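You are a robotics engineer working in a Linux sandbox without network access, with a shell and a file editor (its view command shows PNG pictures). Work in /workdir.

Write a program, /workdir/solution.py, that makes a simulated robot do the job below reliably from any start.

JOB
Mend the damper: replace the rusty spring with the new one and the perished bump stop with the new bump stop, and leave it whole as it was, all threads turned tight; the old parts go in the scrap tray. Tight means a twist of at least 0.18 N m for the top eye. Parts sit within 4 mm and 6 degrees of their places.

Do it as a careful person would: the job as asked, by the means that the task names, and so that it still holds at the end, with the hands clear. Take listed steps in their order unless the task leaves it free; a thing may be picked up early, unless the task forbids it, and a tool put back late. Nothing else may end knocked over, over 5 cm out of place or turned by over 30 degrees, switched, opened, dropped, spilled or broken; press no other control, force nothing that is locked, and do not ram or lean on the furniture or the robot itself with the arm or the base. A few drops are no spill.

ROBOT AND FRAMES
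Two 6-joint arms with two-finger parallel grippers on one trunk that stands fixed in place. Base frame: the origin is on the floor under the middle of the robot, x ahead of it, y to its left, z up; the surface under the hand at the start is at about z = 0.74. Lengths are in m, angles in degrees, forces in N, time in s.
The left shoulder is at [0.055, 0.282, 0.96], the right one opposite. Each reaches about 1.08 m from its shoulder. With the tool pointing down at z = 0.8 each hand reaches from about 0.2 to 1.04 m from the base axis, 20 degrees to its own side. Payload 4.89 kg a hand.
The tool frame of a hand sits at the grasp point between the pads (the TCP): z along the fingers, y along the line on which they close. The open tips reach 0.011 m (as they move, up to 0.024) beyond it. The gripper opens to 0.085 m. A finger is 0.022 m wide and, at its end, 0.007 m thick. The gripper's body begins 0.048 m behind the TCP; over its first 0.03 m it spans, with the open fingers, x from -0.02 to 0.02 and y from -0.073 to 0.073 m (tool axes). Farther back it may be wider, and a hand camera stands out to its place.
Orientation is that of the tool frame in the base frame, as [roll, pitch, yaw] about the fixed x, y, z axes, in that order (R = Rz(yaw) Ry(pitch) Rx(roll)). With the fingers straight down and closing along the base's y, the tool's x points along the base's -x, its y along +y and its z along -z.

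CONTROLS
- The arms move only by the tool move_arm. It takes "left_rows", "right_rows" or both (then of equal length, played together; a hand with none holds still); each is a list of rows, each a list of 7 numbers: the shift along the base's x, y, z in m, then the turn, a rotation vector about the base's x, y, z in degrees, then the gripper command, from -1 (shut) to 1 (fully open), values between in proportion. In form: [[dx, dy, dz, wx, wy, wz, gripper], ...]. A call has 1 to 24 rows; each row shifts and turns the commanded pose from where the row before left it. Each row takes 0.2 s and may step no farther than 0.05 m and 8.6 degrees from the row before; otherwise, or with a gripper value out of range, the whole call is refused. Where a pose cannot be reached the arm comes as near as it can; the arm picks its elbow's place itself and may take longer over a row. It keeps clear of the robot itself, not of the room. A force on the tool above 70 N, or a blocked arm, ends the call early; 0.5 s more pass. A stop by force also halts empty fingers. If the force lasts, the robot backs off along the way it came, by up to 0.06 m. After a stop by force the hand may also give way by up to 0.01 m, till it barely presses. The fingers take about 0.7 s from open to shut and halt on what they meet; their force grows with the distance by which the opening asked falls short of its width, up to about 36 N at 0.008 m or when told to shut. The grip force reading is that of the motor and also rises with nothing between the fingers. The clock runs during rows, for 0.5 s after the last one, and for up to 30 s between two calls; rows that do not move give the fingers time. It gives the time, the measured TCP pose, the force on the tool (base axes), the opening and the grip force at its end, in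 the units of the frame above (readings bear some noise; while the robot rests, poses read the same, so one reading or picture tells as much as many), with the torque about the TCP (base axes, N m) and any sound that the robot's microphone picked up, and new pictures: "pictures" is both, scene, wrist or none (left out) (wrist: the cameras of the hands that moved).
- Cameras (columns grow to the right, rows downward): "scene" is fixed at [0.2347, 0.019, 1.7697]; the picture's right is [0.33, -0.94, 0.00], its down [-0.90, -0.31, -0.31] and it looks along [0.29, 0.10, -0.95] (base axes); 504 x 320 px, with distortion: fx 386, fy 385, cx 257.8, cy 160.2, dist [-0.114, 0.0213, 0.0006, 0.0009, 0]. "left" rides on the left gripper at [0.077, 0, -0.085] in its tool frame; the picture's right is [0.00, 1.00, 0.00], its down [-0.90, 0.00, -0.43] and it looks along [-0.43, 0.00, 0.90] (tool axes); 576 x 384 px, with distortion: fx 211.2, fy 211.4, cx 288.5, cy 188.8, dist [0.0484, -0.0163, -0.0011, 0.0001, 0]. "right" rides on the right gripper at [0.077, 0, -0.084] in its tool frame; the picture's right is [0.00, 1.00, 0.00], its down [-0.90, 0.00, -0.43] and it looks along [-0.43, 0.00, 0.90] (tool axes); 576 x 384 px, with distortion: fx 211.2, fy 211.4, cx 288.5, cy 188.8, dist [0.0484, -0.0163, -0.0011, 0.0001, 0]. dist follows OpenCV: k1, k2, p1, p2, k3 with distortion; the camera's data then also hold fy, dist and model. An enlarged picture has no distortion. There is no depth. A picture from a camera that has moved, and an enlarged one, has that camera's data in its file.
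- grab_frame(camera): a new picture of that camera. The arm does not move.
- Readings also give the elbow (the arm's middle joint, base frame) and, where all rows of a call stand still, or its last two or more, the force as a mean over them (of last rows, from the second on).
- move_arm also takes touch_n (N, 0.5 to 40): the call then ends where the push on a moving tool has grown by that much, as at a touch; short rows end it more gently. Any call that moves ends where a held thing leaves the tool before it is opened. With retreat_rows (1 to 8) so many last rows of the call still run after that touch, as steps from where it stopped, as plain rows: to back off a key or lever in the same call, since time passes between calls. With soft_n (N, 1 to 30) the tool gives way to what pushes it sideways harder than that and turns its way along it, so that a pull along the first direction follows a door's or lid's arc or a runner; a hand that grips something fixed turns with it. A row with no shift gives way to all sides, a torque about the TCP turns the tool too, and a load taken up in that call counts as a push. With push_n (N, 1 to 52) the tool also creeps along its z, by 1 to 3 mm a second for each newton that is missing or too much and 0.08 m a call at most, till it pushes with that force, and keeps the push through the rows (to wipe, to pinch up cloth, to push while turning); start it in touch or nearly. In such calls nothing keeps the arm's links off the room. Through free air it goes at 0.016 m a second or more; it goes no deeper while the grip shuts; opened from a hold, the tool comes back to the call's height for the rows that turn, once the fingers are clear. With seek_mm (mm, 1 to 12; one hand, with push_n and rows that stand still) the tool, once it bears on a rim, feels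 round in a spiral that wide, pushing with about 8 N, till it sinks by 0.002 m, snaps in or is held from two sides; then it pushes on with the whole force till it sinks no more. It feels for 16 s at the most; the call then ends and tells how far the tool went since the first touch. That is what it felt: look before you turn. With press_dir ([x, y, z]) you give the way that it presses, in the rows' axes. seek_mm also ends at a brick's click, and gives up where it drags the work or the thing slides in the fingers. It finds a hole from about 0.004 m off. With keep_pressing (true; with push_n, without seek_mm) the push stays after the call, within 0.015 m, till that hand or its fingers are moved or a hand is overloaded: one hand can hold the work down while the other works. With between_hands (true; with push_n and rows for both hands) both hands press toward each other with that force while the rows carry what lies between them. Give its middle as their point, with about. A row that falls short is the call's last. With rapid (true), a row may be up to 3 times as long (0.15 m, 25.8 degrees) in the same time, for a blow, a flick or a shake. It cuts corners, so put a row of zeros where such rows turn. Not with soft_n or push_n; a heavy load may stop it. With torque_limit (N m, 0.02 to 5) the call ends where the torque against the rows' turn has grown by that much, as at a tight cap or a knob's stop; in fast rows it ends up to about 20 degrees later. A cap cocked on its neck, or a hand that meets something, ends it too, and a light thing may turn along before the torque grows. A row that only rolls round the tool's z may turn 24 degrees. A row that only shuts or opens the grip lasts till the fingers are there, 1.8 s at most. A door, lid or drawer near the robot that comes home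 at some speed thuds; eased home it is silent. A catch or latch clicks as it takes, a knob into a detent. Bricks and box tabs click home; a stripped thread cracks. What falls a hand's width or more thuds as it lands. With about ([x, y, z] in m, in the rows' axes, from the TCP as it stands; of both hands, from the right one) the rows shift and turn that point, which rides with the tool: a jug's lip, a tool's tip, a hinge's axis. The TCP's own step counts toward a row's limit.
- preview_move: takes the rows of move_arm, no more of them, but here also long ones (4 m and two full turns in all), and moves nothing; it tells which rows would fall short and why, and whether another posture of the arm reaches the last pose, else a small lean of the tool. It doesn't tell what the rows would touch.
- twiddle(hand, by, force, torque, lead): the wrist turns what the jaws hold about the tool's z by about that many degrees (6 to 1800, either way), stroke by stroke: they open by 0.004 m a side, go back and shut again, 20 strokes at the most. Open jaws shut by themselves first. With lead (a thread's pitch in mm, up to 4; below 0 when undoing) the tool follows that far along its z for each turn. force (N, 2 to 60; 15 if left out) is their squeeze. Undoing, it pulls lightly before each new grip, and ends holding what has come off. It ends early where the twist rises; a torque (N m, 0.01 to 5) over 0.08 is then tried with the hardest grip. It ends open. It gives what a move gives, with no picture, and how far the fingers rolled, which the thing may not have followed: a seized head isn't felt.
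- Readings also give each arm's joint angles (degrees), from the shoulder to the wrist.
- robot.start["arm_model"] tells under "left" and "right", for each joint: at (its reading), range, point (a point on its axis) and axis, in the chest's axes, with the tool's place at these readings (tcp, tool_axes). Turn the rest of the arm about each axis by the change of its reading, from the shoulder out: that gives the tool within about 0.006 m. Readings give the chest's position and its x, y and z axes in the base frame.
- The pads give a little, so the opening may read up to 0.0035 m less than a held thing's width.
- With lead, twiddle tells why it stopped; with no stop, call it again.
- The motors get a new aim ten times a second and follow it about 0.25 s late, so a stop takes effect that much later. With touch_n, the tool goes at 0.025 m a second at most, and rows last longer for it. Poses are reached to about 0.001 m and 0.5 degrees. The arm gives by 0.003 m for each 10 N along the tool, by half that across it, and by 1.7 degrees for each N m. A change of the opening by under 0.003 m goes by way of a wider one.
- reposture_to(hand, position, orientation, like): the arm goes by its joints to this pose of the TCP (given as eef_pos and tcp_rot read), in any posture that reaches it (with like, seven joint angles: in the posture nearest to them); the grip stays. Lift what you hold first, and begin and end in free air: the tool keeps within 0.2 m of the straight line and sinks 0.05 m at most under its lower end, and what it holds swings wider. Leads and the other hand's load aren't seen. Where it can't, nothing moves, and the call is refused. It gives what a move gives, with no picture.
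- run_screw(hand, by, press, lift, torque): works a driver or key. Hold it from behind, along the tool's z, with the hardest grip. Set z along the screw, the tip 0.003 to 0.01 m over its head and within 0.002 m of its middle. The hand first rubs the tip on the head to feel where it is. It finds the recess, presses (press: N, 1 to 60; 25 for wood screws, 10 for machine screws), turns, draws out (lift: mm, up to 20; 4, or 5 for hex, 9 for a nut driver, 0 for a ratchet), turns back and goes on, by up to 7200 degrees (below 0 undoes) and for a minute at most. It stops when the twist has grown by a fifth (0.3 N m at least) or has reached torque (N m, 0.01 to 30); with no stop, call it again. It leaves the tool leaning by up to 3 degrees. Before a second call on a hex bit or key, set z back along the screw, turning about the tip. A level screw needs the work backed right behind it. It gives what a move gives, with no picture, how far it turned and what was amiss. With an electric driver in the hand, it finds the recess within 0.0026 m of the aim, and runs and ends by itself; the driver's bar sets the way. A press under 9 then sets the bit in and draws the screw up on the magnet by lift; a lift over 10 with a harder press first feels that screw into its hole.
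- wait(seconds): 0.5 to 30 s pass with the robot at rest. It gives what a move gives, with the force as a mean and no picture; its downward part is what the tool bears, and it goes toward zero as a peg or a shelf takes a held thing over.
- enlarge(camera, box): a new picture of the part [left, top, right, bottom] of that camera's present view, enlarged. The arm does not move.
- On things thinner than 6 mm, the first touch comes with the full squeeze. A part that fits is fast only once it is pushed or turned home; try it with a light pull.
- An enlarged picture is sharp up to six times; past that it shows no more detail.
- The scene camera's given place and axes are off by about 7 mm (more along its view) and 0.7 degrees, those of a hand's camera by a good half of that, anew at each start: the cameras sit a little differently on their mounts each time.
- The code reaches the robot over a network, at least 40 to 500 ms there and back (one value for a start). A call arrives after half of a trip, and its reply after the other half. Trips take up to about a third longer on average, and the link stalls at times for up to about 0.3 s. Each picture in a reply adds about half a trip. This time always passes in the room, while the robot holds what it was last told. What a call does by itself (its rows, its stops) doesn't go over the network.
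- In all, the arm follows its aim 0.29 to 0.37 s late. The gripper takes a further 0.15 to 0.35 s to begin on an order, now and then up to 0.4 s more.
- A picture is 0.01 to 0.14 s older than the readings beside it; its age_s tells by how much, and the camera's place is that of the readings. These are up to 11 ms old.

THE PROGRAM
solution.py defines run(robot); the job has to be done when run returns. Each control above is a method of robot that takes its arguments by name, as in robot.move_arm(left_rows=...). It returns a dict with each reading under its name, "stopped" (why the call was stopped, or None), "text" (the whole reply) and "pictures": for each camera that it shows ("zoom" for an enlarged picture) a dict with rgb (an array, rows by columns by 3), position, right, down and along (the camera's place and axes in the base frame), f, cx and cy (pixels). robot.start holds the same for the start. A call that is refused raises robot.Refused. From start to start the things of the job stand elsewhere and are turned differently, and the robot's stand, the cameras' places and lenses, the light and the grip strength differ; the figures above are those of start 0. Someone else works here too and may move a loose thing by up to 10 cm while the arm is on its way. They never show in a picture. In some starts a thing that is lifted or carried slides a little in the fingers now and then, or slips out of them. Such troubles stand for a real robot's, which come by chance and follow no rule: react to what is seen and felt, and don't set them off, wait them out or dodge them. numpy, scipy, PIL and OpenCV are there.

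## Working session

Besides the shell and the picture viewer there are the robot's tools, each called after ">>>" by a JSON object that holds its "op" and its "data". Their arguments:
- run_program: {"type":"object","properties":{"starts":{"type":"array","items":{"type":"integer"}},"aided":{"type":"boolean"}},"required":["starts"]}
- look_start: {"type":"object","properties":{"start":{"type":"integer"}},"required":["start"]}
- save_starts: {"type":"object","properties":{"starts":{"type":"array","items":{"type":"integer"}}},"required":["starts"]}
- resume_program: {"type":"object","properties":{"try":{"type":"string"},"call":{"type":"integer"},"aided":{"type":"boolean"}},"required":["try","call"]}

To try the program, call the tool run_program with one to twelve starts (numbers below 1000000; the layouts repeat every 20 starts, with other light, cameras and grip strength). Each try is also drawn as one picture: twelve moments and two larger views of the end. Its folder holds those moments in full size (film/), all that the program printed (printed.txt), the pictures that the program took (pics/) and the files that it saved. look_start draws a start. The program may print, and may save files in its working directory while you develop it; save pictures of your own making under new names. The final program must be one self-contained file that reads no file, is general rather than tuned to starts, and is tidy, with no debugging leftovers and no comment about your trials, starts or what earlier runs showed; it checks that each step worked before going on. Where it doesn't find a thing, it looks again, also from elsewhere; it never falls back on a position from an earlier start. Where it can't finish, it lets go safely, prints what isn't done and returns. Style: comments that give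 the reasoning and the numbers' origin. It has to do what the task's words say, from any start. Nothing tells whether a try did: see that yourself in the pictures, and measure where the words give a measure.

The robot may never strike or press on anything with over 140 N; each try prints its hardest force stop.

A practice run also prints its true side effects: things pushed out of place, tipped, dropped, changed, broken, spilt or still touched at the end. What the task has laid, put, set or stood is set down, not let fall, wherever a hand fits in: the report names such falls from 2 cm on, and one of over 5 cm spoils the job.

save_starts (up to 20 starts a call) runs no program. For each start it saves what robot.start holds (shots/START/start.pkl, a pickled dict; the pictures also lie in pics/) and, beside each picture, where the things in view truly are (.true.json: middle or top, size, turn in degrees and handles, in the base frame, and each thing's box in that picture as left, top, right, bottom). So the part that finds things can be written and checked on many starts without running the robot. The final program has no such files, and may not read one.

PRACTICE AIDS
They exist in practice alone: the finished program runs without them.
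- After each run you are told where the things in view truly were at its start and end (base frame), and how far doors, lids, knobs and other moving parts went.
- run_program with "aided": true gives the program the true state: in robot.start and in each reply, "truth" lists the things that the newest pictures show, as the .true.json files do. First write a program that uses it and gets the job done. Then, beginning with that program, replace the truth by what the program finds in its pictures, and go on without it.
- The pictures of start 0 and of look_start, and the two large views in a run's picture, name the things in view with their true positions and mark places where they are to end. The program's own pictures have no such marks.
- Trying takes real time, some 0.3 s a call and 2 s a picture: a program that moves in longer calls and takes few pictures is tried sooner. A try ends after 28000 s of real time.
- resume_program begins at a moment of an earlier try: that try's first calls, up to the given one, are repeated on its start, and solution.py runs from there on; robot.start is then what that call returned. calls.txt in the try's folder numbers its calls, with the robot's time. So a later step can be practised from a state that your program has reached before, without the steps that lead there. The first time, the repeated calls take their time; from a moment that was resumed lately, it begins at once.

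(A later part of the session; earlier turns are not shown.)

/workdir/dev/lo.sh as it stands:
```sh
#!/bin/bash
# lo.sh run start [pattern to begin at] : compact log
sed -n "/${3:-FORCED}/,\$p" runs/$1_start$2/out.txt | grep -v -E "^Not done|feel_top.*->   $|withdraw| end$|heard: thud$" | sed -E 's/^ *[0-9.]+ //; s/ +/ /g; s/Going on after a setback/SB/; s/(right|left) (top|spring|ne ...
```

```bash
cd /workdir && ls && dev/lo.sh 038 162 | head -120
```

```text
dev
pics
runs
shots
solution.py
src
start0
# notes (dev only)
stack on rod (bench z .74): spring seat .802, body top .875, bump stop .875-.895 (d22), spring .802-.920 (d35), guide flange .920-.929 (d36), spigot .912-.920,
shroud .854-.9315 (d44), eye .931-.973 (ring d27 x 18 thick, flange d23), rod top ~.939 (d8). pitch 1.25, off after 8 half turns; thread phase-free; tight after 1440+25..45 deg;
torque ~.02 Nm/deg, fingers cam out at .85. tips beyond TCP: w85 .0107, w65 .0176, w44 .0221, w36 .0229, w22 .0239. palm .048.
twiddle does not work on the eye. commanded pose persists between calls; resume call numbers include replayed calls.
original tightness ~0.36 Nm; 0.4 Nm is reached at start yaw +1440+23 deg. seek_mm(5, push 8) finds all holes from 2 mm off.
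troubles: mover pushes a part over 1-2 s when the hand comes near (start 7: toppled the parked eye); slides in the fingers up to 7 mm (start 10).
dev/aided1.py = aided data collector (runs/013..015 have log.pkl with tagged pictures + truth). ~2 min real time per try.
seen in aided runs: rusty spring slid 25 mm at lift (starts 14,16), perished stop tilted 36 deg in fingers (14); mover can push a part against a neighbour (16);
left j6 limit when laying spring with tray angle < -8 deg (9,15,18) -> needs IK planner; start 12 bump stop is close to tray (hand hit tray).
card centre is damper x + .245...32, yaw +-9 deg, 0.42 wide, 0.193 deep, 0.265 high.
## context 2
plan: right hand does everything; generic silhouette fit; rusty spring gripped at tilt -65, laid at +25; lying parts: pick +30, set down -60.
#297 FORCED DROP new bump stop from [ -3.7 -176.2] to [0. 0.] row 2 of 5 D [604.6 -65.3]
SB: the new bump stop was dropped.
#309 candidates new bump stop -> [[578, -129, 179, 90, 0]] true [0.578, -0.128, 0.75] 
#313 search right new bump stop -> True err [-0.8 -0.7 1. ] rest [90. 0.] tilt 90 q 0.92@90 0.86@90 0.83@90 
#313 recover right new bump stop -> False 
#317 search right new bump stop -> True err [-0.8 -0.7 1. ] rest [90. 0.] tilt 90 q 0.93@90 0.87@90 0.82@90 
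#318 choose right new bump stop -> G([ 575.3 -136.9 766.8] y-76 t-45 o53 d-45 p0) 
#334 take right new bump stop -> w 0.0208 
#335 choose right new bump stop -> G([ 400.7 -277.8 766.8] y-90 t-45 o49 d0 p1) 
#349 search right new bump stop -> True err [-0.8 -1. 1. ] rest [90. 0.] tilt 90 q 0.89@90 0.81@90 0.77@90 
#353 search right new bump stop -> True err [-0.6 -0.9 1. ] rest [90. 0.] tilt 90 q 0.88@90 0.80@90 0.76@90 
#357 choose right new bump stop -> G([ 396.4 -272. 766. ] y-88 t0 o48 d0 p0) 
#370 take right new bump stop -> w 0.02 
#371 choose right new bump stop -> G([ 400.6 -325.3 766. ] y-90 t0 o44 d0 p1) 
#386 search right new bump stop -> True err [-1.5 -1.4 1. ] rest [90. 0.] tilt 90 q 0.88@90 0.81@90 0.77@90 
#390 search right new bump stop -> True err [-1.3 -1.5 1. ] rest [90. 0.] tilt 90 q 0.88@90 0.80@90 0.76@90 
#394 choose right new bump stop -> G([ 395.7 -325.5 766. ] y-0 t0 o44 d0 p0) 
#408 take right new bump stop -> w 0.0202 
#409 choose right new bump stop -> G([ 400.6 -270.3 766. ] y0 t0 o40 d0 p1) 
#421 search right new bump stop -> True err [-0.6 -0.9 1. ] rest [90. 0.] tilt 90 q 0.89@90 0.81@90 0.77@90 
#425 search right new bump stop -> True err [-0.3 -1.1 1. ] rest [90. 0.] tilt 90 q 0.89@90 0.81@90 0.77@90 
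#430 choose right new bump stop -> G([ 399.7 -272.1 766. ] y-90 t0 o48 d0 p0) 
#442 take right new bump stop -> w 0.0198 
#443 choose right new bump stop -> G([ 400.6 -325.3 766. ] y-90 t0 o44 d0 p1) 
#458 search right new bump stop -> True err [-0.7 -1.5 1. ] rest [90. 0.] tilt 90 q 0.89@90 0.81@90 0.77@90 
#462 search right new bump stop -> True err [-0.7 -1.3 1. ] rest [90. 0.] tilt 90 q 0.88@90 0.80@90 0.76@90 
#466 choose right new bump stop -> G([ 395.3 -324.3 766. ] y-0 t0 o44 d0 p0) 
#478 take right new bump stop -> w 0.0205 
#479 choose right new bump stop -> G([ 400.6 -270.3 766. ] y0 t0 o40 d0 p1) 
#494 search right new bump stop -> True err [-1.2 -1. 1. ] rest [90. 0.] tilt 90 q 0.89@90 0.81@90 0.77@90 
#498 search right new bump stop -> True err [-1. -0.8 1. ] rest [90. 0.] tilt 90 q 0.88@90 0.81@90 0.77@90 
#503 choose right new bump stop -> G([ 401. -271.8 766. ] y-0 t0 o44 d0 p0) 
#519 take right new bump stop -> w 0.0207 
#520 choose right new bump stop -> G([ 400.6 -325.3 766. ] y0 t0 o40 d0 p1) 
#534 search right new bump stop -> True err [-1. -1.5 1. ] rest [90. 0.] tilt 90 q 0.88@90 0.80@90 0.76@90 
#538 search right new bump stop -> True err [-1.2 -1.5 1. ] rest [90. 0.] tilt 90 q 0.88@90 0.80@90 0.76@90 
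#543 choose right new bump stop -> G([ 400.8 -325.5 766. ] y-0 t0 o44 d0 p0) 
#558 take right new bump stop -> w 0.0205 
#559 choose right new bump stop -> G([ 400.6 -270.3 766. ] y0 t0 o40 d0 p1) 
#572 search right new bump stop -> True err [-1.5 -0.9 1. ] rest [90. 0.] tilt 90 q 0.88@90 0.81@90 0.76@90 
#576 search right new bump stop -> True err [-1.4 -0.8 1. ] rest [90. 0.] tilt 90 q 0.89@90 0.81@90 0.77@90 
#581 choose right new bump stop -> G([ 400.6 -271.8 766. ] y0 t0 o44 d0 p0) 
#592 take right new bump stop -> w 0.0209 
#593 choose right new bump stop -> G([ 400.6 -325.3 766. ] y0 t0 o40 d0 p1) 
#606 search right new bump stop -> True err [-1.1 -1.6 1. ] rest [90. 0.] tilt 90 q 0.88@90 0.80@90 0.76@90 
#610 search right new bump stop -> True err [-0.9 -1.7 1. ] rest [90. 0.] tilt 90 q 0.88@90 0.80@90 0.76@90 
#615 choose right new bump stop -> G([ 401.1 -326.7 766. ] y-90 t0 o48 d0 p0) 
#630 take right new bump stop -> w 0.0202 
#631 choose right new bump stop -> G([ 400.6 -270.3 766. ] y-90 t0 o44 d0 p1) 
#643 search right new bump stop -> True err [-0.6 -1.5 1. ] rest [90. 0.] tilt 90 q 0.89@90 0.81@90 0.77@90 
#647 search right new bump stop -> True err [-0.6 -1.6 1. ] rest [90. 0.] tilt 90 q 0.89@90 0.81@90 0.77@90 
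#651 choose right new bump stop -> G([ 396.4 -270.6 766. ] y-89 t0 o48 d0 p0) 
#666 take right new bump stop -> w 0.0203 
#667 choose right new bump stop -> G([ 400.6 -325.3 766. ] y-90 t0 o44 d0 p1) 
#680 search right new bump stop -> True err [-0.9 -1.1 1. ] rest [90. 0.] tilt 90 q 0.88@90 0.80@90 0.77@90 
#684 search right new bump stop -> True err [-0.9 -1.4 1. ] rest [90. 0.] tilt 90 q 0.88@90 0.81@90 0.77@90 
#688 choose right new bump stop -> G([ 396.1 -326.4 766. ] y-90 t0 o48 d0 p0) 
#702 take right new bump stop -> w 0.0202 
#703 choose right new bump stop -> G([ 400.6 -270.3 766. ] y-90 t0 o44 d0 p1) 
#716 search right new bump stop -> True err [-1.2 -0.7 1. ] rest [90. 0.] tilt 90 q 0.89@90 0.81@90 0.78@90 
#720 search right new bump stop -> True err [-1.1 -0.8 1. ] rest [90. 0.] tilt 90 q 0.88@90 0.80@90 0.76@90 
#724 choose right new bump stop -> G([ 395.9 -269.8 766. ] y-0 t0 o44 d0 p0) 
#737 take right new bump stop -> w 0.0205 
#738 choose right new bump stop -> G([ 400.6 -325.3 766. ] y0 t0 o40 d0 p1) 
#752 search right new bump stop -> True err [-0.6 -1.5 1. ] rest [90. 0.] tilt 90 q 0.87@90 0.80@90 0.76@90 
#756 search right new bump stop -> True err [-0.5 -1.5 1. ] rest [90. 0.] tilt 90 q 0.88@90 0.80@90 0.76@90 
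#761 choose right new bump stop -> G([ 400.5 -326.4 766. ] y-0 t0 o44 d0 p0) 
#777 take right new bump stop -> w 0.0201 
#778 choose right new bump stop -> G([ 400.6 -270.3 766. ] y0 t0 o40 d0 p1) 
#791 search right new bump stop -> True err [-0.9 -1.7 1. ] rest [90. 0.] tilt 90 q 0.88@90 0.81@90 0.77@90 
#795 search right new bump stop -> True err [-1.1 -1.8 1. ] rest [90. 0.] tilt 90 q 0.89@90 0.81@90 0.77@90 
#800 choose right new bump stop -> G([ 399.9 -271.8 766. ] y0 t0 o44 d0 p0) 
#817 take right new bump stop -> w 0.0207 
#818 choose right new bump stop -> G([ 400.6 -325.3 766. ] y0 t0 o40 d0 p1) 
#832 search right new bump stop -> True err [-1.3 -1.4 1. ] rest [90. 0.] tilt 90 q 0.88@90 0.80@90 0.77@90 
Stopped: dev: too many takes.
```

```bash
cd /workdir && cat src/e_job.py
```

```text
# --------------------------------------------------------------------------------------------
# The job
# --------------------------------------------------------------------------------------------

LEAD = 0.00125      # of the eye's thread
TURNS = 4           # from the first bite of that thread to snug
TRIES = 16          # for one part; righting one that has fallen takes up to five
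BEYOND = 0.007      # a move that is to end in a touch aims this much farther; the arm can fall 3 mm short


class Job:
    def __init__(self, robot):
        self.bench = Bench()
        self.eye, self.shroud, self.guide, self.old_spring, self.old_stop, self.spring, self.stop = self.bench.parts
        self.right, self.left = Hand(robot, "right", self.bench), Hand(robot, "left", self.bench)
        self.eye_yaw = None     # as it was found
        self.missed_at = None   # the last place where a part seemed to be gone as the hand came down

    def steps(self):
        """The right arm does not reach the whole tray, so the left one does the scrapping."""
        right, left = self.right, self.left
        steps = [("find the damper and the parts", self.survey)]
        steps += [(f"take off the {part.name}", partial(self.move, right, part, self.park))
                  for part in (self.eye, self.shroud, self.guide)]
        steps += [(f"lay the {part.name} in the tray", partial(self.move, left, part, self.scrap))
                  for part in (self.old_spring, self.old_stop)]
        steps += [(f"fit the {part.name}", partial(self.move, right, part, self.fit))
                  for part in (self.stop, self.spring, self.guide, self.shroud)]
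        return steps + [("screw the top eye tight", partial(self.move, right, self.eye, self.screw_on)),
                        ("check the tray", self.check_tray)]

    def other(self, hand):
        return self.left if hand is self.right else self.right

    # ---- The survey ----

    def survey(self):
        bench, right = self.bench, self.right
        self.left.rest()
        self.find_damper()
        for hand in (self.left, right):
            self.other(hand).rest()
            views, points = hand.calibrate(bench.under(bench.damper.pose))
            self.measure_axis(hand)
        self.eye_yaw = self.eye.pose[3]
        excess = self.feel_top(right, self.eye, 0.02)
        if excess is None:
            raise Trouble("the top eye is not where the pictures show it")
        bench.z += excess
        self.place_stack(right.axis, self.eye_yaw)
        bench.fit_card(points)
        for thing in (bench.tray, self.spring, self.stop):
            thing.pose = next(iter(bench.candidates(thing, views, bench.damper.pose, OWN_AREA, SEEN)), None)
            self.find(right, thing)
        bench.map_clutter(views)

    def place_stack(self, axis, yaw):
        """The base plate's long side runs along the eye's flats."""
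        bench = self.bench
        for fixture in (bench.plate, bench.damper):
            fixture.pose = fixture.resting(axis, bench.z, yaw)
        for part in (self.eye, self.shroud, self.guide, self.old_spring, self.old_stop):
            part.pose = bench.seated(part, yaw)

    def find_damper(self):
        """The shroud is the only blue thing at its height; the card's pictures fit one view at most."""
        floor, views = self.bench.z + self.shroud.seat, []
        for x in (0.5, 0.62, 0.38):
            for y in (-0.12, 0.08):
                self.right.go(np.array([x, y, 1.12]), 0)
                views.append(self.right.look())
            evidence = Evidence(self.shroud, views)
            for pose, _ in evidence.search(list(evidence.blobs(floor + self.shroud.height / 2)), lambda _: floor):
                if sum(Evidence(self.shroud, [view]).quality(pose) > SEEN for view in views) > 1:
                    return self.place_stack(pose, 0.0)
        raise Trouble("the damper is not to be seen")

    def sight_eye(self, hand, yaw):
        """The pose of the eye on the rod, seen from straight above; the camera is 77 mm behind the TCP."""
        eye = self.eye
        hand.travel(hand.above(eye.pose[:3] + 0.077 * heading(yaw), hand.cruise), yaw)
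        evidence = Evidence(eye, [hand.look_closely(eye)])
        pose, quality = evidence.search([eye.pose], lambda _: eye.pose[2] - eye.height / 2)[0]
        if quality < SEEN:
            raise Trouble("the top eye is not to be seen")
        return pose

    def measure_axis(self, hand):
        """Two looks from opposite sides cancel what error the camera's mount has left. Each arm
        measures for itself, since their readings differ by about 1 mm."""
        self.eye.pose = first = self.sight_eye(hand, -90 * hand.mirror)
        second = self.sight_eye(hand, 90 * hand.mirror)
        hand.axis = (first + second)[:2] / 2
        self.place_stack(hand.axis, first[3] + wrap(second[3] - first[3], 180) / 2)

    # ---- Finding a part again ----

    def viewer(self, hand, place):
        """The hand that is to look at a place, with the other one out of its way."""
        if not hand.load and not hand.serves(place) and self.other(hand).serves(place):
            hand = self.other(hand)
        self.other(hand).rest()
        return hand

    def confirm(self, hand, thing):
        hand = self.viewer(hand, thing.pose)
        return self.bench.verify(thing, [hand.look_closely(thing) for _ in hand.vantage_points(thing.pose)])

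    def search(self, hand, thing, places):
        """Look closely where a loose thing should be, then round the places. True once it is found."""
        bench, before = self.bench, thing.pose
        if before is not None and self.confirm(hand, thing):
            return True
        for place in map(bench.under, places):
            thing.pose = None
            viewer = self.viewer(hand, place)
            views = [viewer.look_at(place, 0.19) for _ in viewer.vantage_points(place)]
            bench.refresh(views, place)
            # A small thing is a blur in these views, so even a poor fit earns a close look.
            for pose in bench.candidates(thing, views, place, 0.25, FAINT)[:3]:
                thing.pose = pose
                if self.confirm(hand, thing):
                    return True
        thing.pose = before
        return False

    def find(self, hand, thing, near=None):
        """Search the whole bench, beginning where the thing was last."""
        near = next(place for place in (near, thing.pose, hand.place) if place is not None)
        grid = [self.bench.damper.pose[:2] + [x, y] for x in (0.04, -0.22) for y in np.linspace(-0.54, 0.54, 5)]
        if not self.search(hand, thing, [near] + sorted(grid, key=partial(apart, near))):
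            raise Trouble(f"the {thing.name} is not to be found")

    def approach(self, hand, part, grips):
        """Choose among the grips and go over that one, making sure that all round it is as it was."""
        grip = self.bench.choose(hand, part, grips)
        hand.opening = 0 if hand.load else grip.opening
        self.other(hand).rest()
        hand.travel(grip.place, grip.yaw, grip.tilt)
        for thing in self.bench.doubtful([hand.look()], grip.place, but=part):
            before = thing.pose
            if self.search(hand, thing, [before]) and apart(before, thing.pose) > 0.008:
                raise Setback(f"the {thing.name} has been moved")
            self.other(hand).rest()
            hand.travel(grip.place, grip.yaw, grip.tilt)
        return grip

    def feel_top(self, hand, part, depth):
        """By how much the fingertips find the top of a part on the rod higher than it should be.
        None if they find nothing down to `depth` below that."""
        opening = 0 if part is self.eye else max(0.016, part.width - 0.014)     # astride the 8 mm rod
        z = self.bench.z + part.seat + part.height + fingertip(opening)
        if apart(hand.place, hand.axis) > 0.004 or abs(hand.tilt) > 3:
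            hand.travel(hand.axis, hand.yaw)
        hand.to_height(max(hand.place[2], z + 0.03))
        hand.jaws(opening)
        hand.settle(np.r_[hand.axis, hand.place[2]], hand.yaw)
        excess = hand.place[2] - z if hand.feel_to(z - depth) else None
        hand.to_height(hand.place[2] + 0.02)
        return excess

    def feel_on_rod(self, hand, part):
        """Set a part's pose by feel if it is on the rod. True if it is down on its seat."""
        excess = self.feel_top(hand, part, BEYOND)
        # The guide's top is only 2.4 mm under the shroud's.
        if excess is None or excess < (-0.0015 if part is self.shroud else -0.004):
            part.pose, part.up = None, np.zeros(3)
            return False
        part.pose, part.up = self.bench.seated(part, hand.yaw) + [0, 0, excess, 0, 0, 0], UP * (excess < 0.002)
        return excess < 0.002

    def feel_way_up(self, hand, part):
        """Tell by touch which end of a standing part is up."""
        place = part.pose[:3] + UP * (part.height / 2 + fingertip(part.probe))
        grip = self.approach(hand, part, [Grip(place, yaw, 0, part.probe, 2e-5 * abs(yaw)) for yaw in hand.yaws()])
        self.lower(hand, grip, place[2] + 0.01)
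        part.up = UP if hand.feel_to(place[2] - 0.005, 2) else -UP
        self.find(hand, part)

    # ---- Taking ----

    def move(self, hand, part, deliver, alone=False):
        """Take a part from wherever it is and deliver it; after a setback, go on from where it is then."""
        setback, moved = None, []
        for _ in range(TRIES):
            try:
                if setback:
                    self.back_off(hand, part)
                    if isinstance(setback, NoRoom):
                        self.make_room(hand, part, moved)
                    setback = None
                if not hand.load and part.pose is None and self.recover(hand, part) and deliver == self.fit:
                    return
                if not hand.load and not (deliver == self.screw_on and self.bench.on_rod(part)):
                    self.take(hand, part)
                if hand.load and not hand.load.grip.plain and deliver != self.park:
                    self.park(hand, part)
                elif deliver(hand, part):
                    return
            except Setback as error:
                if isinstance(error, NoRoom) and (alone or hand.load):
                    raise
                print(f"Going on after a setback: {error}.")
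                setback = error
        raise Trouble(f"the {part.name} could not be put in its place")

    def back_off(self, hand, part):
        """Raise the hand; what is caught on the rod stays there."""
        if hand.load and hand.place[2] < hand.cruise - 0.01 and not hand.lift(hand.cruise):
            hand.load = None
        if not hand.load:
            hand.jaws(hand.opening or max(hand.width, part.width) + 0.012)
            hand.lift(max(hand.place[2], hand.cruise))

    def recover(self, hand, part):
        """Find a lost part: it may have fallen on the rod, or bounced far. True if it is on its seat."""
        place = hand.place
        self.other(hand).rest()
        seated = self.feel_on_rod(hand, part)
        if part.pose is None:
            self.find(hand, part, place)
        elif part is self.eye:
            part.pose[3] = self.sight_eye(hand, 0)[3]
        return seated

    def make_room(self, hand, part, moved):
        """Let the other hand fetch a part, move away one that crowds it, or else drag it.
        `moved` holds the parts that have been moved for its sake already."""
        bench, other = self.bench, self.other(hand)
        crowding = sorted((thing for thing in bench.loose() if thing not in (part, bench.tray)
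                           and apart(thing.pose, part.pose) < 0.06 + (thing.height + part.height) / 2),
                          key=lambda thing: apart(thing.pose, part.pose))
        for thing, helper in [(part, other), *itertools.product(crowding, (hand, other))]:
            try:
                if thing not in moved and (thing is part or self.confirm(helper, thing)):    # it may lie under it
                    self.move(helper, thing, self.park, alone=True)
                    return moved.append(thing)
            except NoRoom:
                if helper.load:
                    raise Trouble(f"there is no room to set the {thing.name} down")
        self.drag(self.viewer(hand, part.pose), part)

    def drag(self, hand, part):
        """Draw a part into the open with the shut fingertips on its top. One that rolls goes half
        as far as they do, and so stays under their 22 mm."""
        self.find(hand, part)
        yaw, skin = self.bench.way_out(part), part.skin_at(part.pose)
        top = skin[skin[:, 2] > skin[:, 2].max() - 0.001].mean(axis=0)
        place = top + UP * fingertip(0) - 0.008 * heading(yaw)
        self.bench.failed.clear()
        grip = self.approach(hand, part, [
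            Grip(place, turned, tilt, 0, 4e-4 * abs(tilt) + 1e-4 * abs(wrap(turned - yaw, 180)))
            for turned in hand.yaws(yaw, 30) for tilt in (0, -20, 20)])
        self.lower(hand, grip, place[2] + 0.035)     # it may lean on the tray's rim
        if hand.feel_to(place[2] - BEYOND, 2):
            hand.play([np.r_[0.004 * heading(yaw), 0, 0, 0]] * 8, push_n=3)
        hand.to_height(hand.place[2] + 0.02, 0.005)

    def grasp(self, hand, part):
        """Shut the fingers on a part, and return the grip."""
        on_rod = self.bench.on_rod(part)
        grip = self.reach_to_rod(hand, part) if on_rod else self.reach_to_bench(hand, part)
        hand.jaws(0)
        # The pads give by up to 3.5 mm.
        exact = grip.plain and not part.pose[4]
        least, most = (part.width - 0.005, part.width + 0.003) if exact else (0.012, grip.opening - 0.005)
        if not least < hand.width < most:
            self.bench.failed.append(grip)
            hand.opening = grip.opening
            part.pose, part.up = None if on_rod else part.pose, np.zeros(3)
            raise Setback(f"the fingers closed to {1000 * hand.width:.0f} mm on the {part.name}")
        return grip

    def take(self, hand, part):
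        """Grip a part and lift it clear of the rod or of its neighbours."""
        on_rod = self.bench.on_rod(part)
        grip = self.grasp(hand, part)
        grip.plain &= part.probe is None or part.up.any()
        load = Load(part, grip)
        if on_rod and part is self.eye:
            self.unscrew(hand)
        part.pose, hand.load = None, load
        if not hand.lift(self.bench.z + ROD_TOP + load.length if on_rod else hand.place[2] + 0.04):
            raise Setback(f"the {part.name} is stuck")

    def reach_to_rod(self, hand, part):
        self.other(hand).rest()
        part.pose[:2] = hand.axis
        foot = part.pose[:3] - UP * part.height / 2
        if part is self.old_spring:
            # From the robot's side, so that a quarter turn lays it flat. 83 mm above its foot, the
            # hand passes over the new spring on the bench.
            grips = [Grip(foot + 0.083 * UP - 0.012 * aim(yaw, -65)[:, 2], yaw, -65, part.width + 0.02, down_tilt=25)
                     for yaw in (-165, -150, -135, -120)]
        else:
            yaws = [wrap(part.pose[3] + 10, 180) - 10] if part.keyed else hand.yaws()
            grips = [Grip(foot + part.hold * UP, yaw, 0, part.width + 0.02, down_yaw=90 * hand.mirror)
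                     for yaw in sorted(yaws, key=lambda yaw: abs(yaw - hand.yaw))]
        grip = next((grip for grip in grips if hand.can_reach(grip)), None)
        if grip is None:
            raise Trouble(f"the {part.name} is out of reach")
        hand.opening = grip.opening
        hand.travel(grip.place, grip.yaw, grip.tilt)
        self.lower(hand, grip)
        return grip

    def reach_to_bench(self, hand, part):
        """Bring the open fingers round a loose part, which may be moved away at any moment."""
        self.find(hand, part)
        grip = self.approach(hand, part, hand.grips_on(part))
        # If it is found again where a picture has just missed it, a reflection has misled that picture.
        misled = self.missed_at is not None and apart(part.pose, self.missed_at) < 0.004
        for z in (part.skin_at(part.pose)[:, 2].max() + 0.06, None):
            self.lower(hand, grip, z)
            if not misled and not self.bench.in_place(part, [hand.look_closely(part)]):
                self.missed_at = part.pose
                raise Setback(f"the {part.name} is no longer where it was")
        return grip

    def lower(self, hand, grip, z=None):
        """Straight down to a grip, or to the height z over it: fast while above all that is loose."""
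        place = np.r_[grip.place[:2], grip.place[2] if z is None else z]
        hanging = hand.load.length + SLIDE if hand.load else fingertip(0)
        safe = max(self.bench.z + self.spring.height + 0.01 + hanging, grip.place[2] + 0.06, place[2])
        if hand.place[2] > safe + 0.02:
            hand.to_height(safe)
        hand.settle(np.r_[place[:2], hand.place[2]], grip.yaw, grip.tilt)
        if hand.feel_to(place[2]) and hand.place[2] > place[2] + 0.002:
            self.bench.failed.append(grip)
            raise Setback(f"the {hand.side} hand met something {1000 * (hand.place[2] - grip.place[2]):.0f} mm early")
        if z is None:
            hand.settle(place, grip.yaw, grip.tilt)

    # ---- Putting down ----

    def set_down(self, hand, part, grips):
        """Lower the load till it bears, let go, and see how it has come to rest."""
        grip = self.approach(hand, part, grips)
        self.lower(hand, grip, grip.place[2] + SLIDE)
        if not hand.feel_to(grip.place[2] - 0.012, 2):
            self.bench.failed.append(grip)
            raise Setback(f"the {part.name} found nothing to rest on")
        part.pose = np.r_[grip.place + grip.axes @ hand.load.middle, 0, 0, 0]
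        part.up = grip.axes @ hand.load.up
        hand.jaws(grip.opening)
        hand.to_height(hand.place[2] + 0.05, 0.01)
        self.find(hand, part)

    def park(self, hand, part):
        """Put the load on a free spot that the hand which needs it next can reach."""
        load = hand.load
        spots = self.bench.free_spots(load, [self.left if part.worn else self.right, hand])
        self.set_down(hand, part, [
            load.release(spot, self.bench.z, yaw, 0.002 * rank + 4e-5 * abs(wrap(yaw - load.grip.down_yaw)))
            for rank, spot in enumerate(spots) for yaw in hand.yaws()])
        if part.probe is not None and part.pose[4] % 180 == 0 and not part.up.any():
            self.feel_way_up(hand, part)
        return True

    def scrap(self, hand, part):
        """Lay the load in the tray: the spring toward the near end, which leaves the far one free."""
        bench, tray = self.bench, self.bench.tray
        along = wrap(tray.pose[3], 180)
        if part is self.old_spring:
            spots, yaws = [(-0.025, 0), (-0.01, 0), (0.01, 0)], hand.yaws(along, 180)
        else:
            spots = itertools.product((0.07, 0.08, -0.075, 0.035, -0.035, 0), (0, -0.02, 0.02))
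            yaws = hand.yaws(along, 90)
        self.set_down(hand, part, [
            hand.load.release(tray.pose[:3] + euler(along) @ [x, y, 0], bench.z + TRAY_FLOOR, yaw,
                              1e-4 * rank + 2e-5 * abs(yaw))
            for rank, (x, y) in enumerate(spots) for yaw in yaws])
        return bench.in_tray(part)

    def check_tray(self):
        self.find(self.left, self.bench.tray)
        for part in (self.old_spring, self.old_stop):
            self.find(self.left, part)
            if not self.bench.in_tray(part):
                self.move(self.left, part, self.scrap)

    def thread_on(self, hand, part, yaw, seeks=3):
        """Lower the load on to the rod, feeling round for its hole where it bears too early.
        Returns by how much it has stayed short of its seat."""
        seat = hand.load.release(hand.axis, self.bench.z + part.seat, yaw).place
        start = seat + UP * (ROD_TOP - part.seat + SLIDE)
        hand.travel(start, yaw)
        hand.settle(start, yaw)
        hand.feel_to(seat[2] - BEYOND)
        for _ in range(seeks):
            if hand.place[2] > seat[2] + 0.0015:
                hand.seek()
                hand.feel_to(seat[2] - BEYOND)
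        return hand.place[2] - seat[2]

    def fit(self, hand, part):
        """Put the load on the rod, and feel that its top is as high as it should be."""
        # On the rod's tip a part is short by all of the rod above its seat; less is a slide in the fingers.
        if self.thread_on(hand, part, 90) > 0.55 * (ROD_TOP - part.seat):
            hand.load.grip.plain, hand.load.up = False, np.zeros(3)
            raise Setback(f"the {part.name} did not go on the rod")
        part.pose = self.bench.seated(part)
        hand.jaws(part.width + 0.016)
        return self.feel_on_rod(hand, part)

    # ---- The eye's thread ----

    def regrip_eye(self, hand, yaw):
        """Let go of the eye, turn the hand back to `yaw` and take it again."""
        place = np.r_[hand.axis, self.eye.pose[2] - self.eye.height / 2 + self.eye.hold]
        hand.jaws(0.045)                # clears the ring's corners
        hand.roll(yaw - hand.yaw)
        hand.go(place, yaw)
        hand.settle(place, yaw)
        hand.jaws(0)
        if abs(hand.width - self.eye.width) > 0.004:
            self.eye.pose, hand.opening = None, 0.045
            raise Setback("the fingers missed the top eye's flats")

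    def follow_eye(self, hand, yaw):
        """Note the turn that the hand has given the eye since it stood at `yaw`."""
        self.eye.pose[2] = max(self.eye.pose[2] + LEAD * (hand.yaw - yaw) / 360, self.bench.seated(self.eye)[2])
        self.eye.pose[3] = hand.yaw

    def comes_off(self, hand):
        """A pull of 5 mm: about 15 N on an eye that its thread holds, which gives by 1 mm at most."""
        z = hand.place[2]
        hand.play([np.r_[UP * 0.005, 0, 0, 0]])
        if hand.place[2] > z + 0.002:
            return True
        hand.play([np.r_[UP * -0.005, 0, 0, 0]])
        return False

    def unscrew(self, hand):
        """Half turns, since the eye can be held only by its flats."""
        for stroke in range(4 * TURNS):
            yaw = hand.yaw
            if stroke == 0:
                hand.roll(24, step=4)   # slowly while it is tight
            hand.roll(90 - hand.yaw, LEAD * (90 - yaw) / 360)
            self.follow_eye(hand, yaw)
            if self.comes_off(hand):
                return
            self.regrip_eye(hand, -90)
        raise Trouble("the top eye does not come off")

    def start_thread(self, hand, eye, yaw):
        """Set the eye on the rod and give it half a turn. It mostly finds the rod by itself; feeling
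        round with an eye that is on already would only strain the thread."""
        for seeks in (0, 1):
            self.thread_on(hand, eye, yaw, seeks)
            self.turn_in(hand, yaw - 180)
            if not self.comes_off(hand):
                hand.load = None
                eye.pose = self.bench.seated(eye, hand.yaw) + [0, 0, (TURNS - 0.5) * LEAD, 0, 0, 0]
                return
        hand.load.grip.plain = False
        raise Setback("the top eye's thread did not bite")

    def screw_on(self, hand, eye):
        # The thread bites at any angle. It is snug (0.1 N m) after whole turns and as tight as it
        # was (0.36 N m) 24 degrees later, so from this yaw the eye ends facing as it did.
        start = np.clip(114 + wrap(self.eye_yaw + 24 - 114, 180), 105, 160)
        if hand.load:
            self.start_thread(hand, eye, start)
        else:
            self.grasp(hand, eye)
        snug = False
        for _ in range(4 * TURNS):
            if snug and self.tighten(hand):
                break
            if hand.yaw < start - 170:
                self.regrip_eye(hand, hand.yaw + 180)
            yaw = hand.yaw
            snug = self.turn_in(hand, start - 180)
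            self.follow_eye(hand, yaw)
        else:
            raise Trouble("the top eye does not get tight")
        hand.jaws(0.045)
        return self.feel_on_rod(hand, eye)

    def turn_in(self, hand, yaw):
        """One stroke under a light push. True if the eye has come snug."""
        return hand.roll(yaw - hand.yaw, step=15.5, push_n=4, torque_limit=0.1) or hand.twist > 0.1

    def tighten(self, hand):
        """Turn on in small steps, to well over the 0.18 N m asked and short of the 0.85 N m at which
        the flats force the fingers open."""
        while hand.yaw > hand.least_yaw:
            hand.roll(-2.5)
            facing = wrap(hand.yaw - self.eye_yaw, 180) < 1.5
            if hand.twist > (0.3 if facing else 0.55):
                return True
        return False

    # ---- The end ----

    def withdraw(self):
        """Set down what is still held and take both hands away."""
        for hand in (self.right, self.left):
            try:
                if hand.load:
                    hand.travel(self.bench.free_spots(hand.load, [hand])[0], hand.yaw)
                    hand.feel_to(self.bench.z)
                hand.jaws(min(hand.width + 0.02, 0.085))
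                hand.rest()
            except Trouble as trouble:
                print(f"While drawing back: {trouble}.")


def run(robot):
    job = Job(robot)
    steps = job.steps()
    try:
        while steps:
            steps[0][1]()
            steps.pop(0)
        print("The damper is mended and the old parts are in the tray.")
    except (Trouble, robot.Refused) as trouble:
        print(f"Stopped: {trouble}.")
        print("Not done: " + "; ".join(name for name, _ in steps) + ".")
    job.withdraw()
```

```bash
cd /workdir && cat src/d_bench.py
```

```text
# --------------------------------------------------------------------------------------------
# What is where
# --------------------------------------------------------------------------------------------

class Bench:
    """The things of the job with their poses, and the obstacles round them."""

    def __init__(self):
        self.z = BENCH          # set by touch before anything is gripped
        self.parts = make_parts()
        self.tray, self.plate, self.damper = make_fixtures()
        self.card = None        # its face as x = card @ (1, y, height over the bench)
        self.front = 0.0        # x of the bench's near edge
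        self.first_views = []   # the bench as it was at the start, less the loose things of this job
        self.clutter = self.open_cells = np.zeros((0, 2))
        self.failed = []        # grips that met something or missed

    def known(self, but=None):
        return [thing for thing in (*self.parts, self.tray, self.plate, self.damper)
                if thing.pose is not None and thing is not but]

    def loose(self):
        return [thing for thing in self.known() if thing is self.tray or not self.on_rod(thing)]

    def under(self, place):
        return np.r_[place[:2], self.z]

    def seated(self, part, yaw=0.0):
        return part.resting(self.damper.pose, self.z + part.seat, yaw)

    def on_rod(self, part):
        return part.pose is not None and apart(part.pose, self.damper.pose) < 0.005

    def in_tray(self, part):
        return self.tray.spans(part.skin_at(part.pose), 0.002).all()

    def floor(self, place):
        return self.z + (TRAY_FLOOR if self.tray.spans(place) else self.plate.height if self.plate.spans(place) else 0)

    def behind_card(self, points):
        if self.card is None:
            return np.zeros(np.shape(points)[:-1], bool)
        return points[..., 0] > self.card[0] + self.card[1] * points[..., 1]

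    # ---- Finding things ----

    def evidence(self, thing, views):
        """The views' evidence on a thing, less the card and the other things, which may hide it or
        look like it. Tray and plate do neither."""
        others = [piece for other in self.known(thing) if other not in (self.tray, self.plate)
                  for piece in other.placed(other.pose)]

        def hidden(view):
            rows, columns = np.indices(view.seen.shape)
            with_shadows = ndimage.maximum_filter(view.outline(others), view.pixels(0.01))
            return with_shadows | self.behind_card(view.on_level(columns, rows, self.z))

        return Evidence(thing, views, hidden)

    def poses(self, evidence, places):
        """Poses near the places, with their qualities, but none of what was there from the start."""
        thing = evidence.thing
        before = Evidence(thing, self.first_views)

        def allowed(pose):
            # A part's two ends look much alike, so what is known of them outweighs the pictures.
            return (pose[0] > self.front and apart(pose, self.damper.pose) > 0.028
                    and axis_of(pose) @ thing.up > -0.5 and before.quality(pose) < 0.25)

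        return evidence.search(places, (lambda _: self.z) if thing is self.tray else self.floor, thing.rests, allowed)

    def candidates(self, thing, views, near, reach, least):
        """The likely poses of a loose thing within reach of a place, one for each spot."""
        evidence = self.evidence(thing, views)
        heights = {thing.height / 2, thing.radius} if thing.rests else {thing.height / 2}
        places = [place for height in heights for place in evidence.blobs(self.z + height)
                  if apart(place, near) < reach]
        found = []
        for pose, quality in self.poses(evidence, places):
            if quality > least and all(apart(pose, other) > 0.025 for other in found):
                found.append(pose)
        return found

    def verify(self, thing, views):
        """Fit a thing afresh, in any way that it can rest, where it should be. False if it isn't there."""
        found = self.poses(self.evidence(thing, views), [thing.pose])
        among_others = apart(thing.pose, self.damper.pose) > OWN_AREA      # which offer more chance fits
        if not found or found[0][1] < SEEN + 0.1 * among_others or apart(found[0][0], thing.pose) > 0.02:
            return False
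        thing.pose = found[0][0]
        thing.up = axis_of(thing.pose) * (axis_of(thing.pose) @ thing.up > 0.7)
        return True

    def in_place(self, thing, views):
        """False if the views speak against a thing being where it was last seen."""
        evidence = self.evidence(thing, views)
        pose = evidence.settle(thing.pose, pull=0.02)
        return apart(pose, thing.pose) < 0.006 and evidence.quality(pose, unseen=1.0) > FAINT

    def doubtful(self, views, place, but=None):
        """The loose things round a place that seem to have been moved."""
        return [thing for thing in self.loose() if thing is not but
                and apart(thing.pose, place) < 0.16 + thing.radius and not self.in_place(thing, views)]

    def refresh(self, views, place):
        """Follow the things round a place that a falling part has pushed or toppled."""
        for thing in self.doubtful(views, place):
            thing.pose = next(iter(self.candidates(thing, views, thing.pose, MOVED, SEEN)), thing.pose)

    # ---- The surroundings ----

    def fit_card(self, points):
        """The plane through the calibration's points behind the damper."""
        x, y, z = (points - self.under(self.damper.pose)).T
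        points = points[(x > 0.08) & (np.abs(y) < 0.25) & (z > 0.02) & (z < 0.3)]
        if len(points) > 50:
            terms = np.c_[np.ones(len(points)), points[:, 1], points[:, 2] - self.z]
            self.card = np.linalg.lstsq(terms, points[:, 0], rcond=None)[0]
            for scale in (0.02, 0.003):
                self.card = least_squares(lambda card: terms @ card - points[:, 0], self.card,
                                          loss="cauchy", f_scale=scale).x

    def map_clutter(self, views):
        """Note the places that no view shows as bare bench and no known thing accounts for."""
        steps = np.arange(-0.6, 0.6, 0.005)
        cells = np.stack(np.meshgrid(steps, steps, [0.0]), -1)[:, :, 0] + self.under(self.damper.pose)
        bare = np.any([view.sample(colour_share(view.rgb, "bare") * view.seen, cells) > 0.5 for view in views], 0)
        for thing in (*self.loose(), self.plate):
            bare |= thing.spans(cells, 0.008)
        # Seams and the mats' edges are thinner than two cells; of the rest the rims are enough.
        blocked = ndimage.binary_opening(~bare, np.ones((2, 2)))
        self.clutter = cells[blocked & ~ndimage.binary_erosion(blocked)][:, :2]
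        self.open_cells = cells[~blocked][:, :2]
        self.front = np.percentile(self.open_cells[:, 0], 3)    # a few cells of the floor look like bench
        for view in views:
            view.seen &= ~view.outline([piece for thing in self.known(self.damper) if thing is not self.plate
                                        for piece in thing.placed(thing.pose)])
        self.first_views = views

    def obstacles(self, but, around):
        """Points on everything within the hand's sweep round a place, except one thing."""
        groups = [thing.skin_at(thing.pose) for thing in self.known(but)]
        # The loose things of the neighbouring jobs are up to 35 mm high.
        groups += [np.c_[self.clutter, np.full(len(self.clutter), self.z + height)] for height in (0.008, 0.03)]
        if self.card is not None:
            y, z = (axis.ravel() for axis in np.meshgrid(self.damper.pose[1] + np.arange(-0.3, 0.3, 0.012),
                                                         np.arange(0, 0.27, 0.012)))
            groups.append(np.c_[self.card[0] + self.card[1] * y + self.card[2] * z, y, self.z + z])
        points = np.vstack(groups)
        return points[np.hypot(*(points[:, :2] - around[:2]).T) < 0.45]

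    def way_out(self, part):
        """The yaw in which a step of 30 mm gains a part the most room."""
        obstacles = KDTree(self.obstacles(part, part.pose))
        skin = part.skin_at(part.pose)
        return min(range(0, 360, 15),
                   key=lambda yaw: np.exp(-obstacles.query(skin + 0.03 * heading(yaw))[0] / 0.02).sum())

    def free_spots(self, load, hands):
        """Four new places for a load that these hands reach, on the first one's side, the roomiest first."""
        spots = self.open_cells[::3]
        x, y = (spots - self.damper.pose[:2]).T
        spots = spots[(-0.2 < x) & (x < 0.08) & (np.abs(y) < 0.28) & (y * hands[0].mirror < 0.05)]
        spots = spots[[all(hand.serves(spot) for hand in hands) and self.floor(spot) == self.z for spot in spots]]
        room = KDTree(self.obstacles(load.part, self.damper.pose)[:, :2]).query(spots)[0]
        # 0.09 of room lets the hand down at any yaw, 0.15 also tilted; beyond that, near the damper
        # and far from the bench's front edge is better.
        enough = 0.09 if load.grip.plain else 0.15
        x, y = (spots - self.damper.pose[:2]).T
        chosen = [load.grip.place]
        for spot in spots[np.argsort(0.1 * (np.hypot(x, y) - np.minimum(x, 0)) - np.minimum(room, enough))]:
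            if len(chosen) < 5 and all(apart(spot, other) > 0.05 for other in chosen):
                chosen.append(spot)
        return chosen[1:]

    def choose(self, hand, part, grips):
        """The cheapest of the grips that has room for the hand and its load and is within reach."""
        grips = sorted(grips, key=lambda grip: grip.cost)
        points = self.obstacles(part, grips[0].place) if grips else None

        def mark(grip):
            """Lower is better. 15 mm is all the room that is of use; with none, a guarded try is
            the last resort. Each failure at a place asks for more room there."""
            near = points[np.hypot(*(points - grip.place)[:, :2].T) < 0.3]
            room = min(0.015, hand_clearance(near, grip.place, grip.axes, grip.opening))
            if hand.load:
                shadow = KDTree((hand.load.skin @ grip.axes.T + grip.place)[:, :2])
                room = shadow.query(near[:, :2], distance_upper_bound=0.02)[0].min(initial=room + 0.003) - 0.003
            failures = [abs(grip.yaw - bad.yaw) + 2 * abs(grip.tilt - bad.tilt) < 25
                        for bad in self.failed if apart(bad.place, grip.place) < 0.02]
            if room < 0.005 * len(failures) - 0.004:
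                return np.inf
            return grip.cost - room + 0.05 * (room < 0.001) + 0.005 * len(failures) + 0.03 * sum(failures)

        # A grip's mark is never below its cost less 0.015, so most need not be worked out.
        queue = [(grip.cost - 0.015, number, False) for number, grip in enumerate(grips)]
        while queue:
            value, number, worked_out = heapq.heappop(queue)
            if not worked_out:
                heapq.heappush(queue, (mark(grips[number]), number, True))
            elif value < np.inf and hand.arm_clearance(points, grips[number]) > 0 and hand.can_reach(grips[number]):
                return grips[number]
        raise NoRoom(f"the {hand.side} hand has no room for the {part.name}")
```

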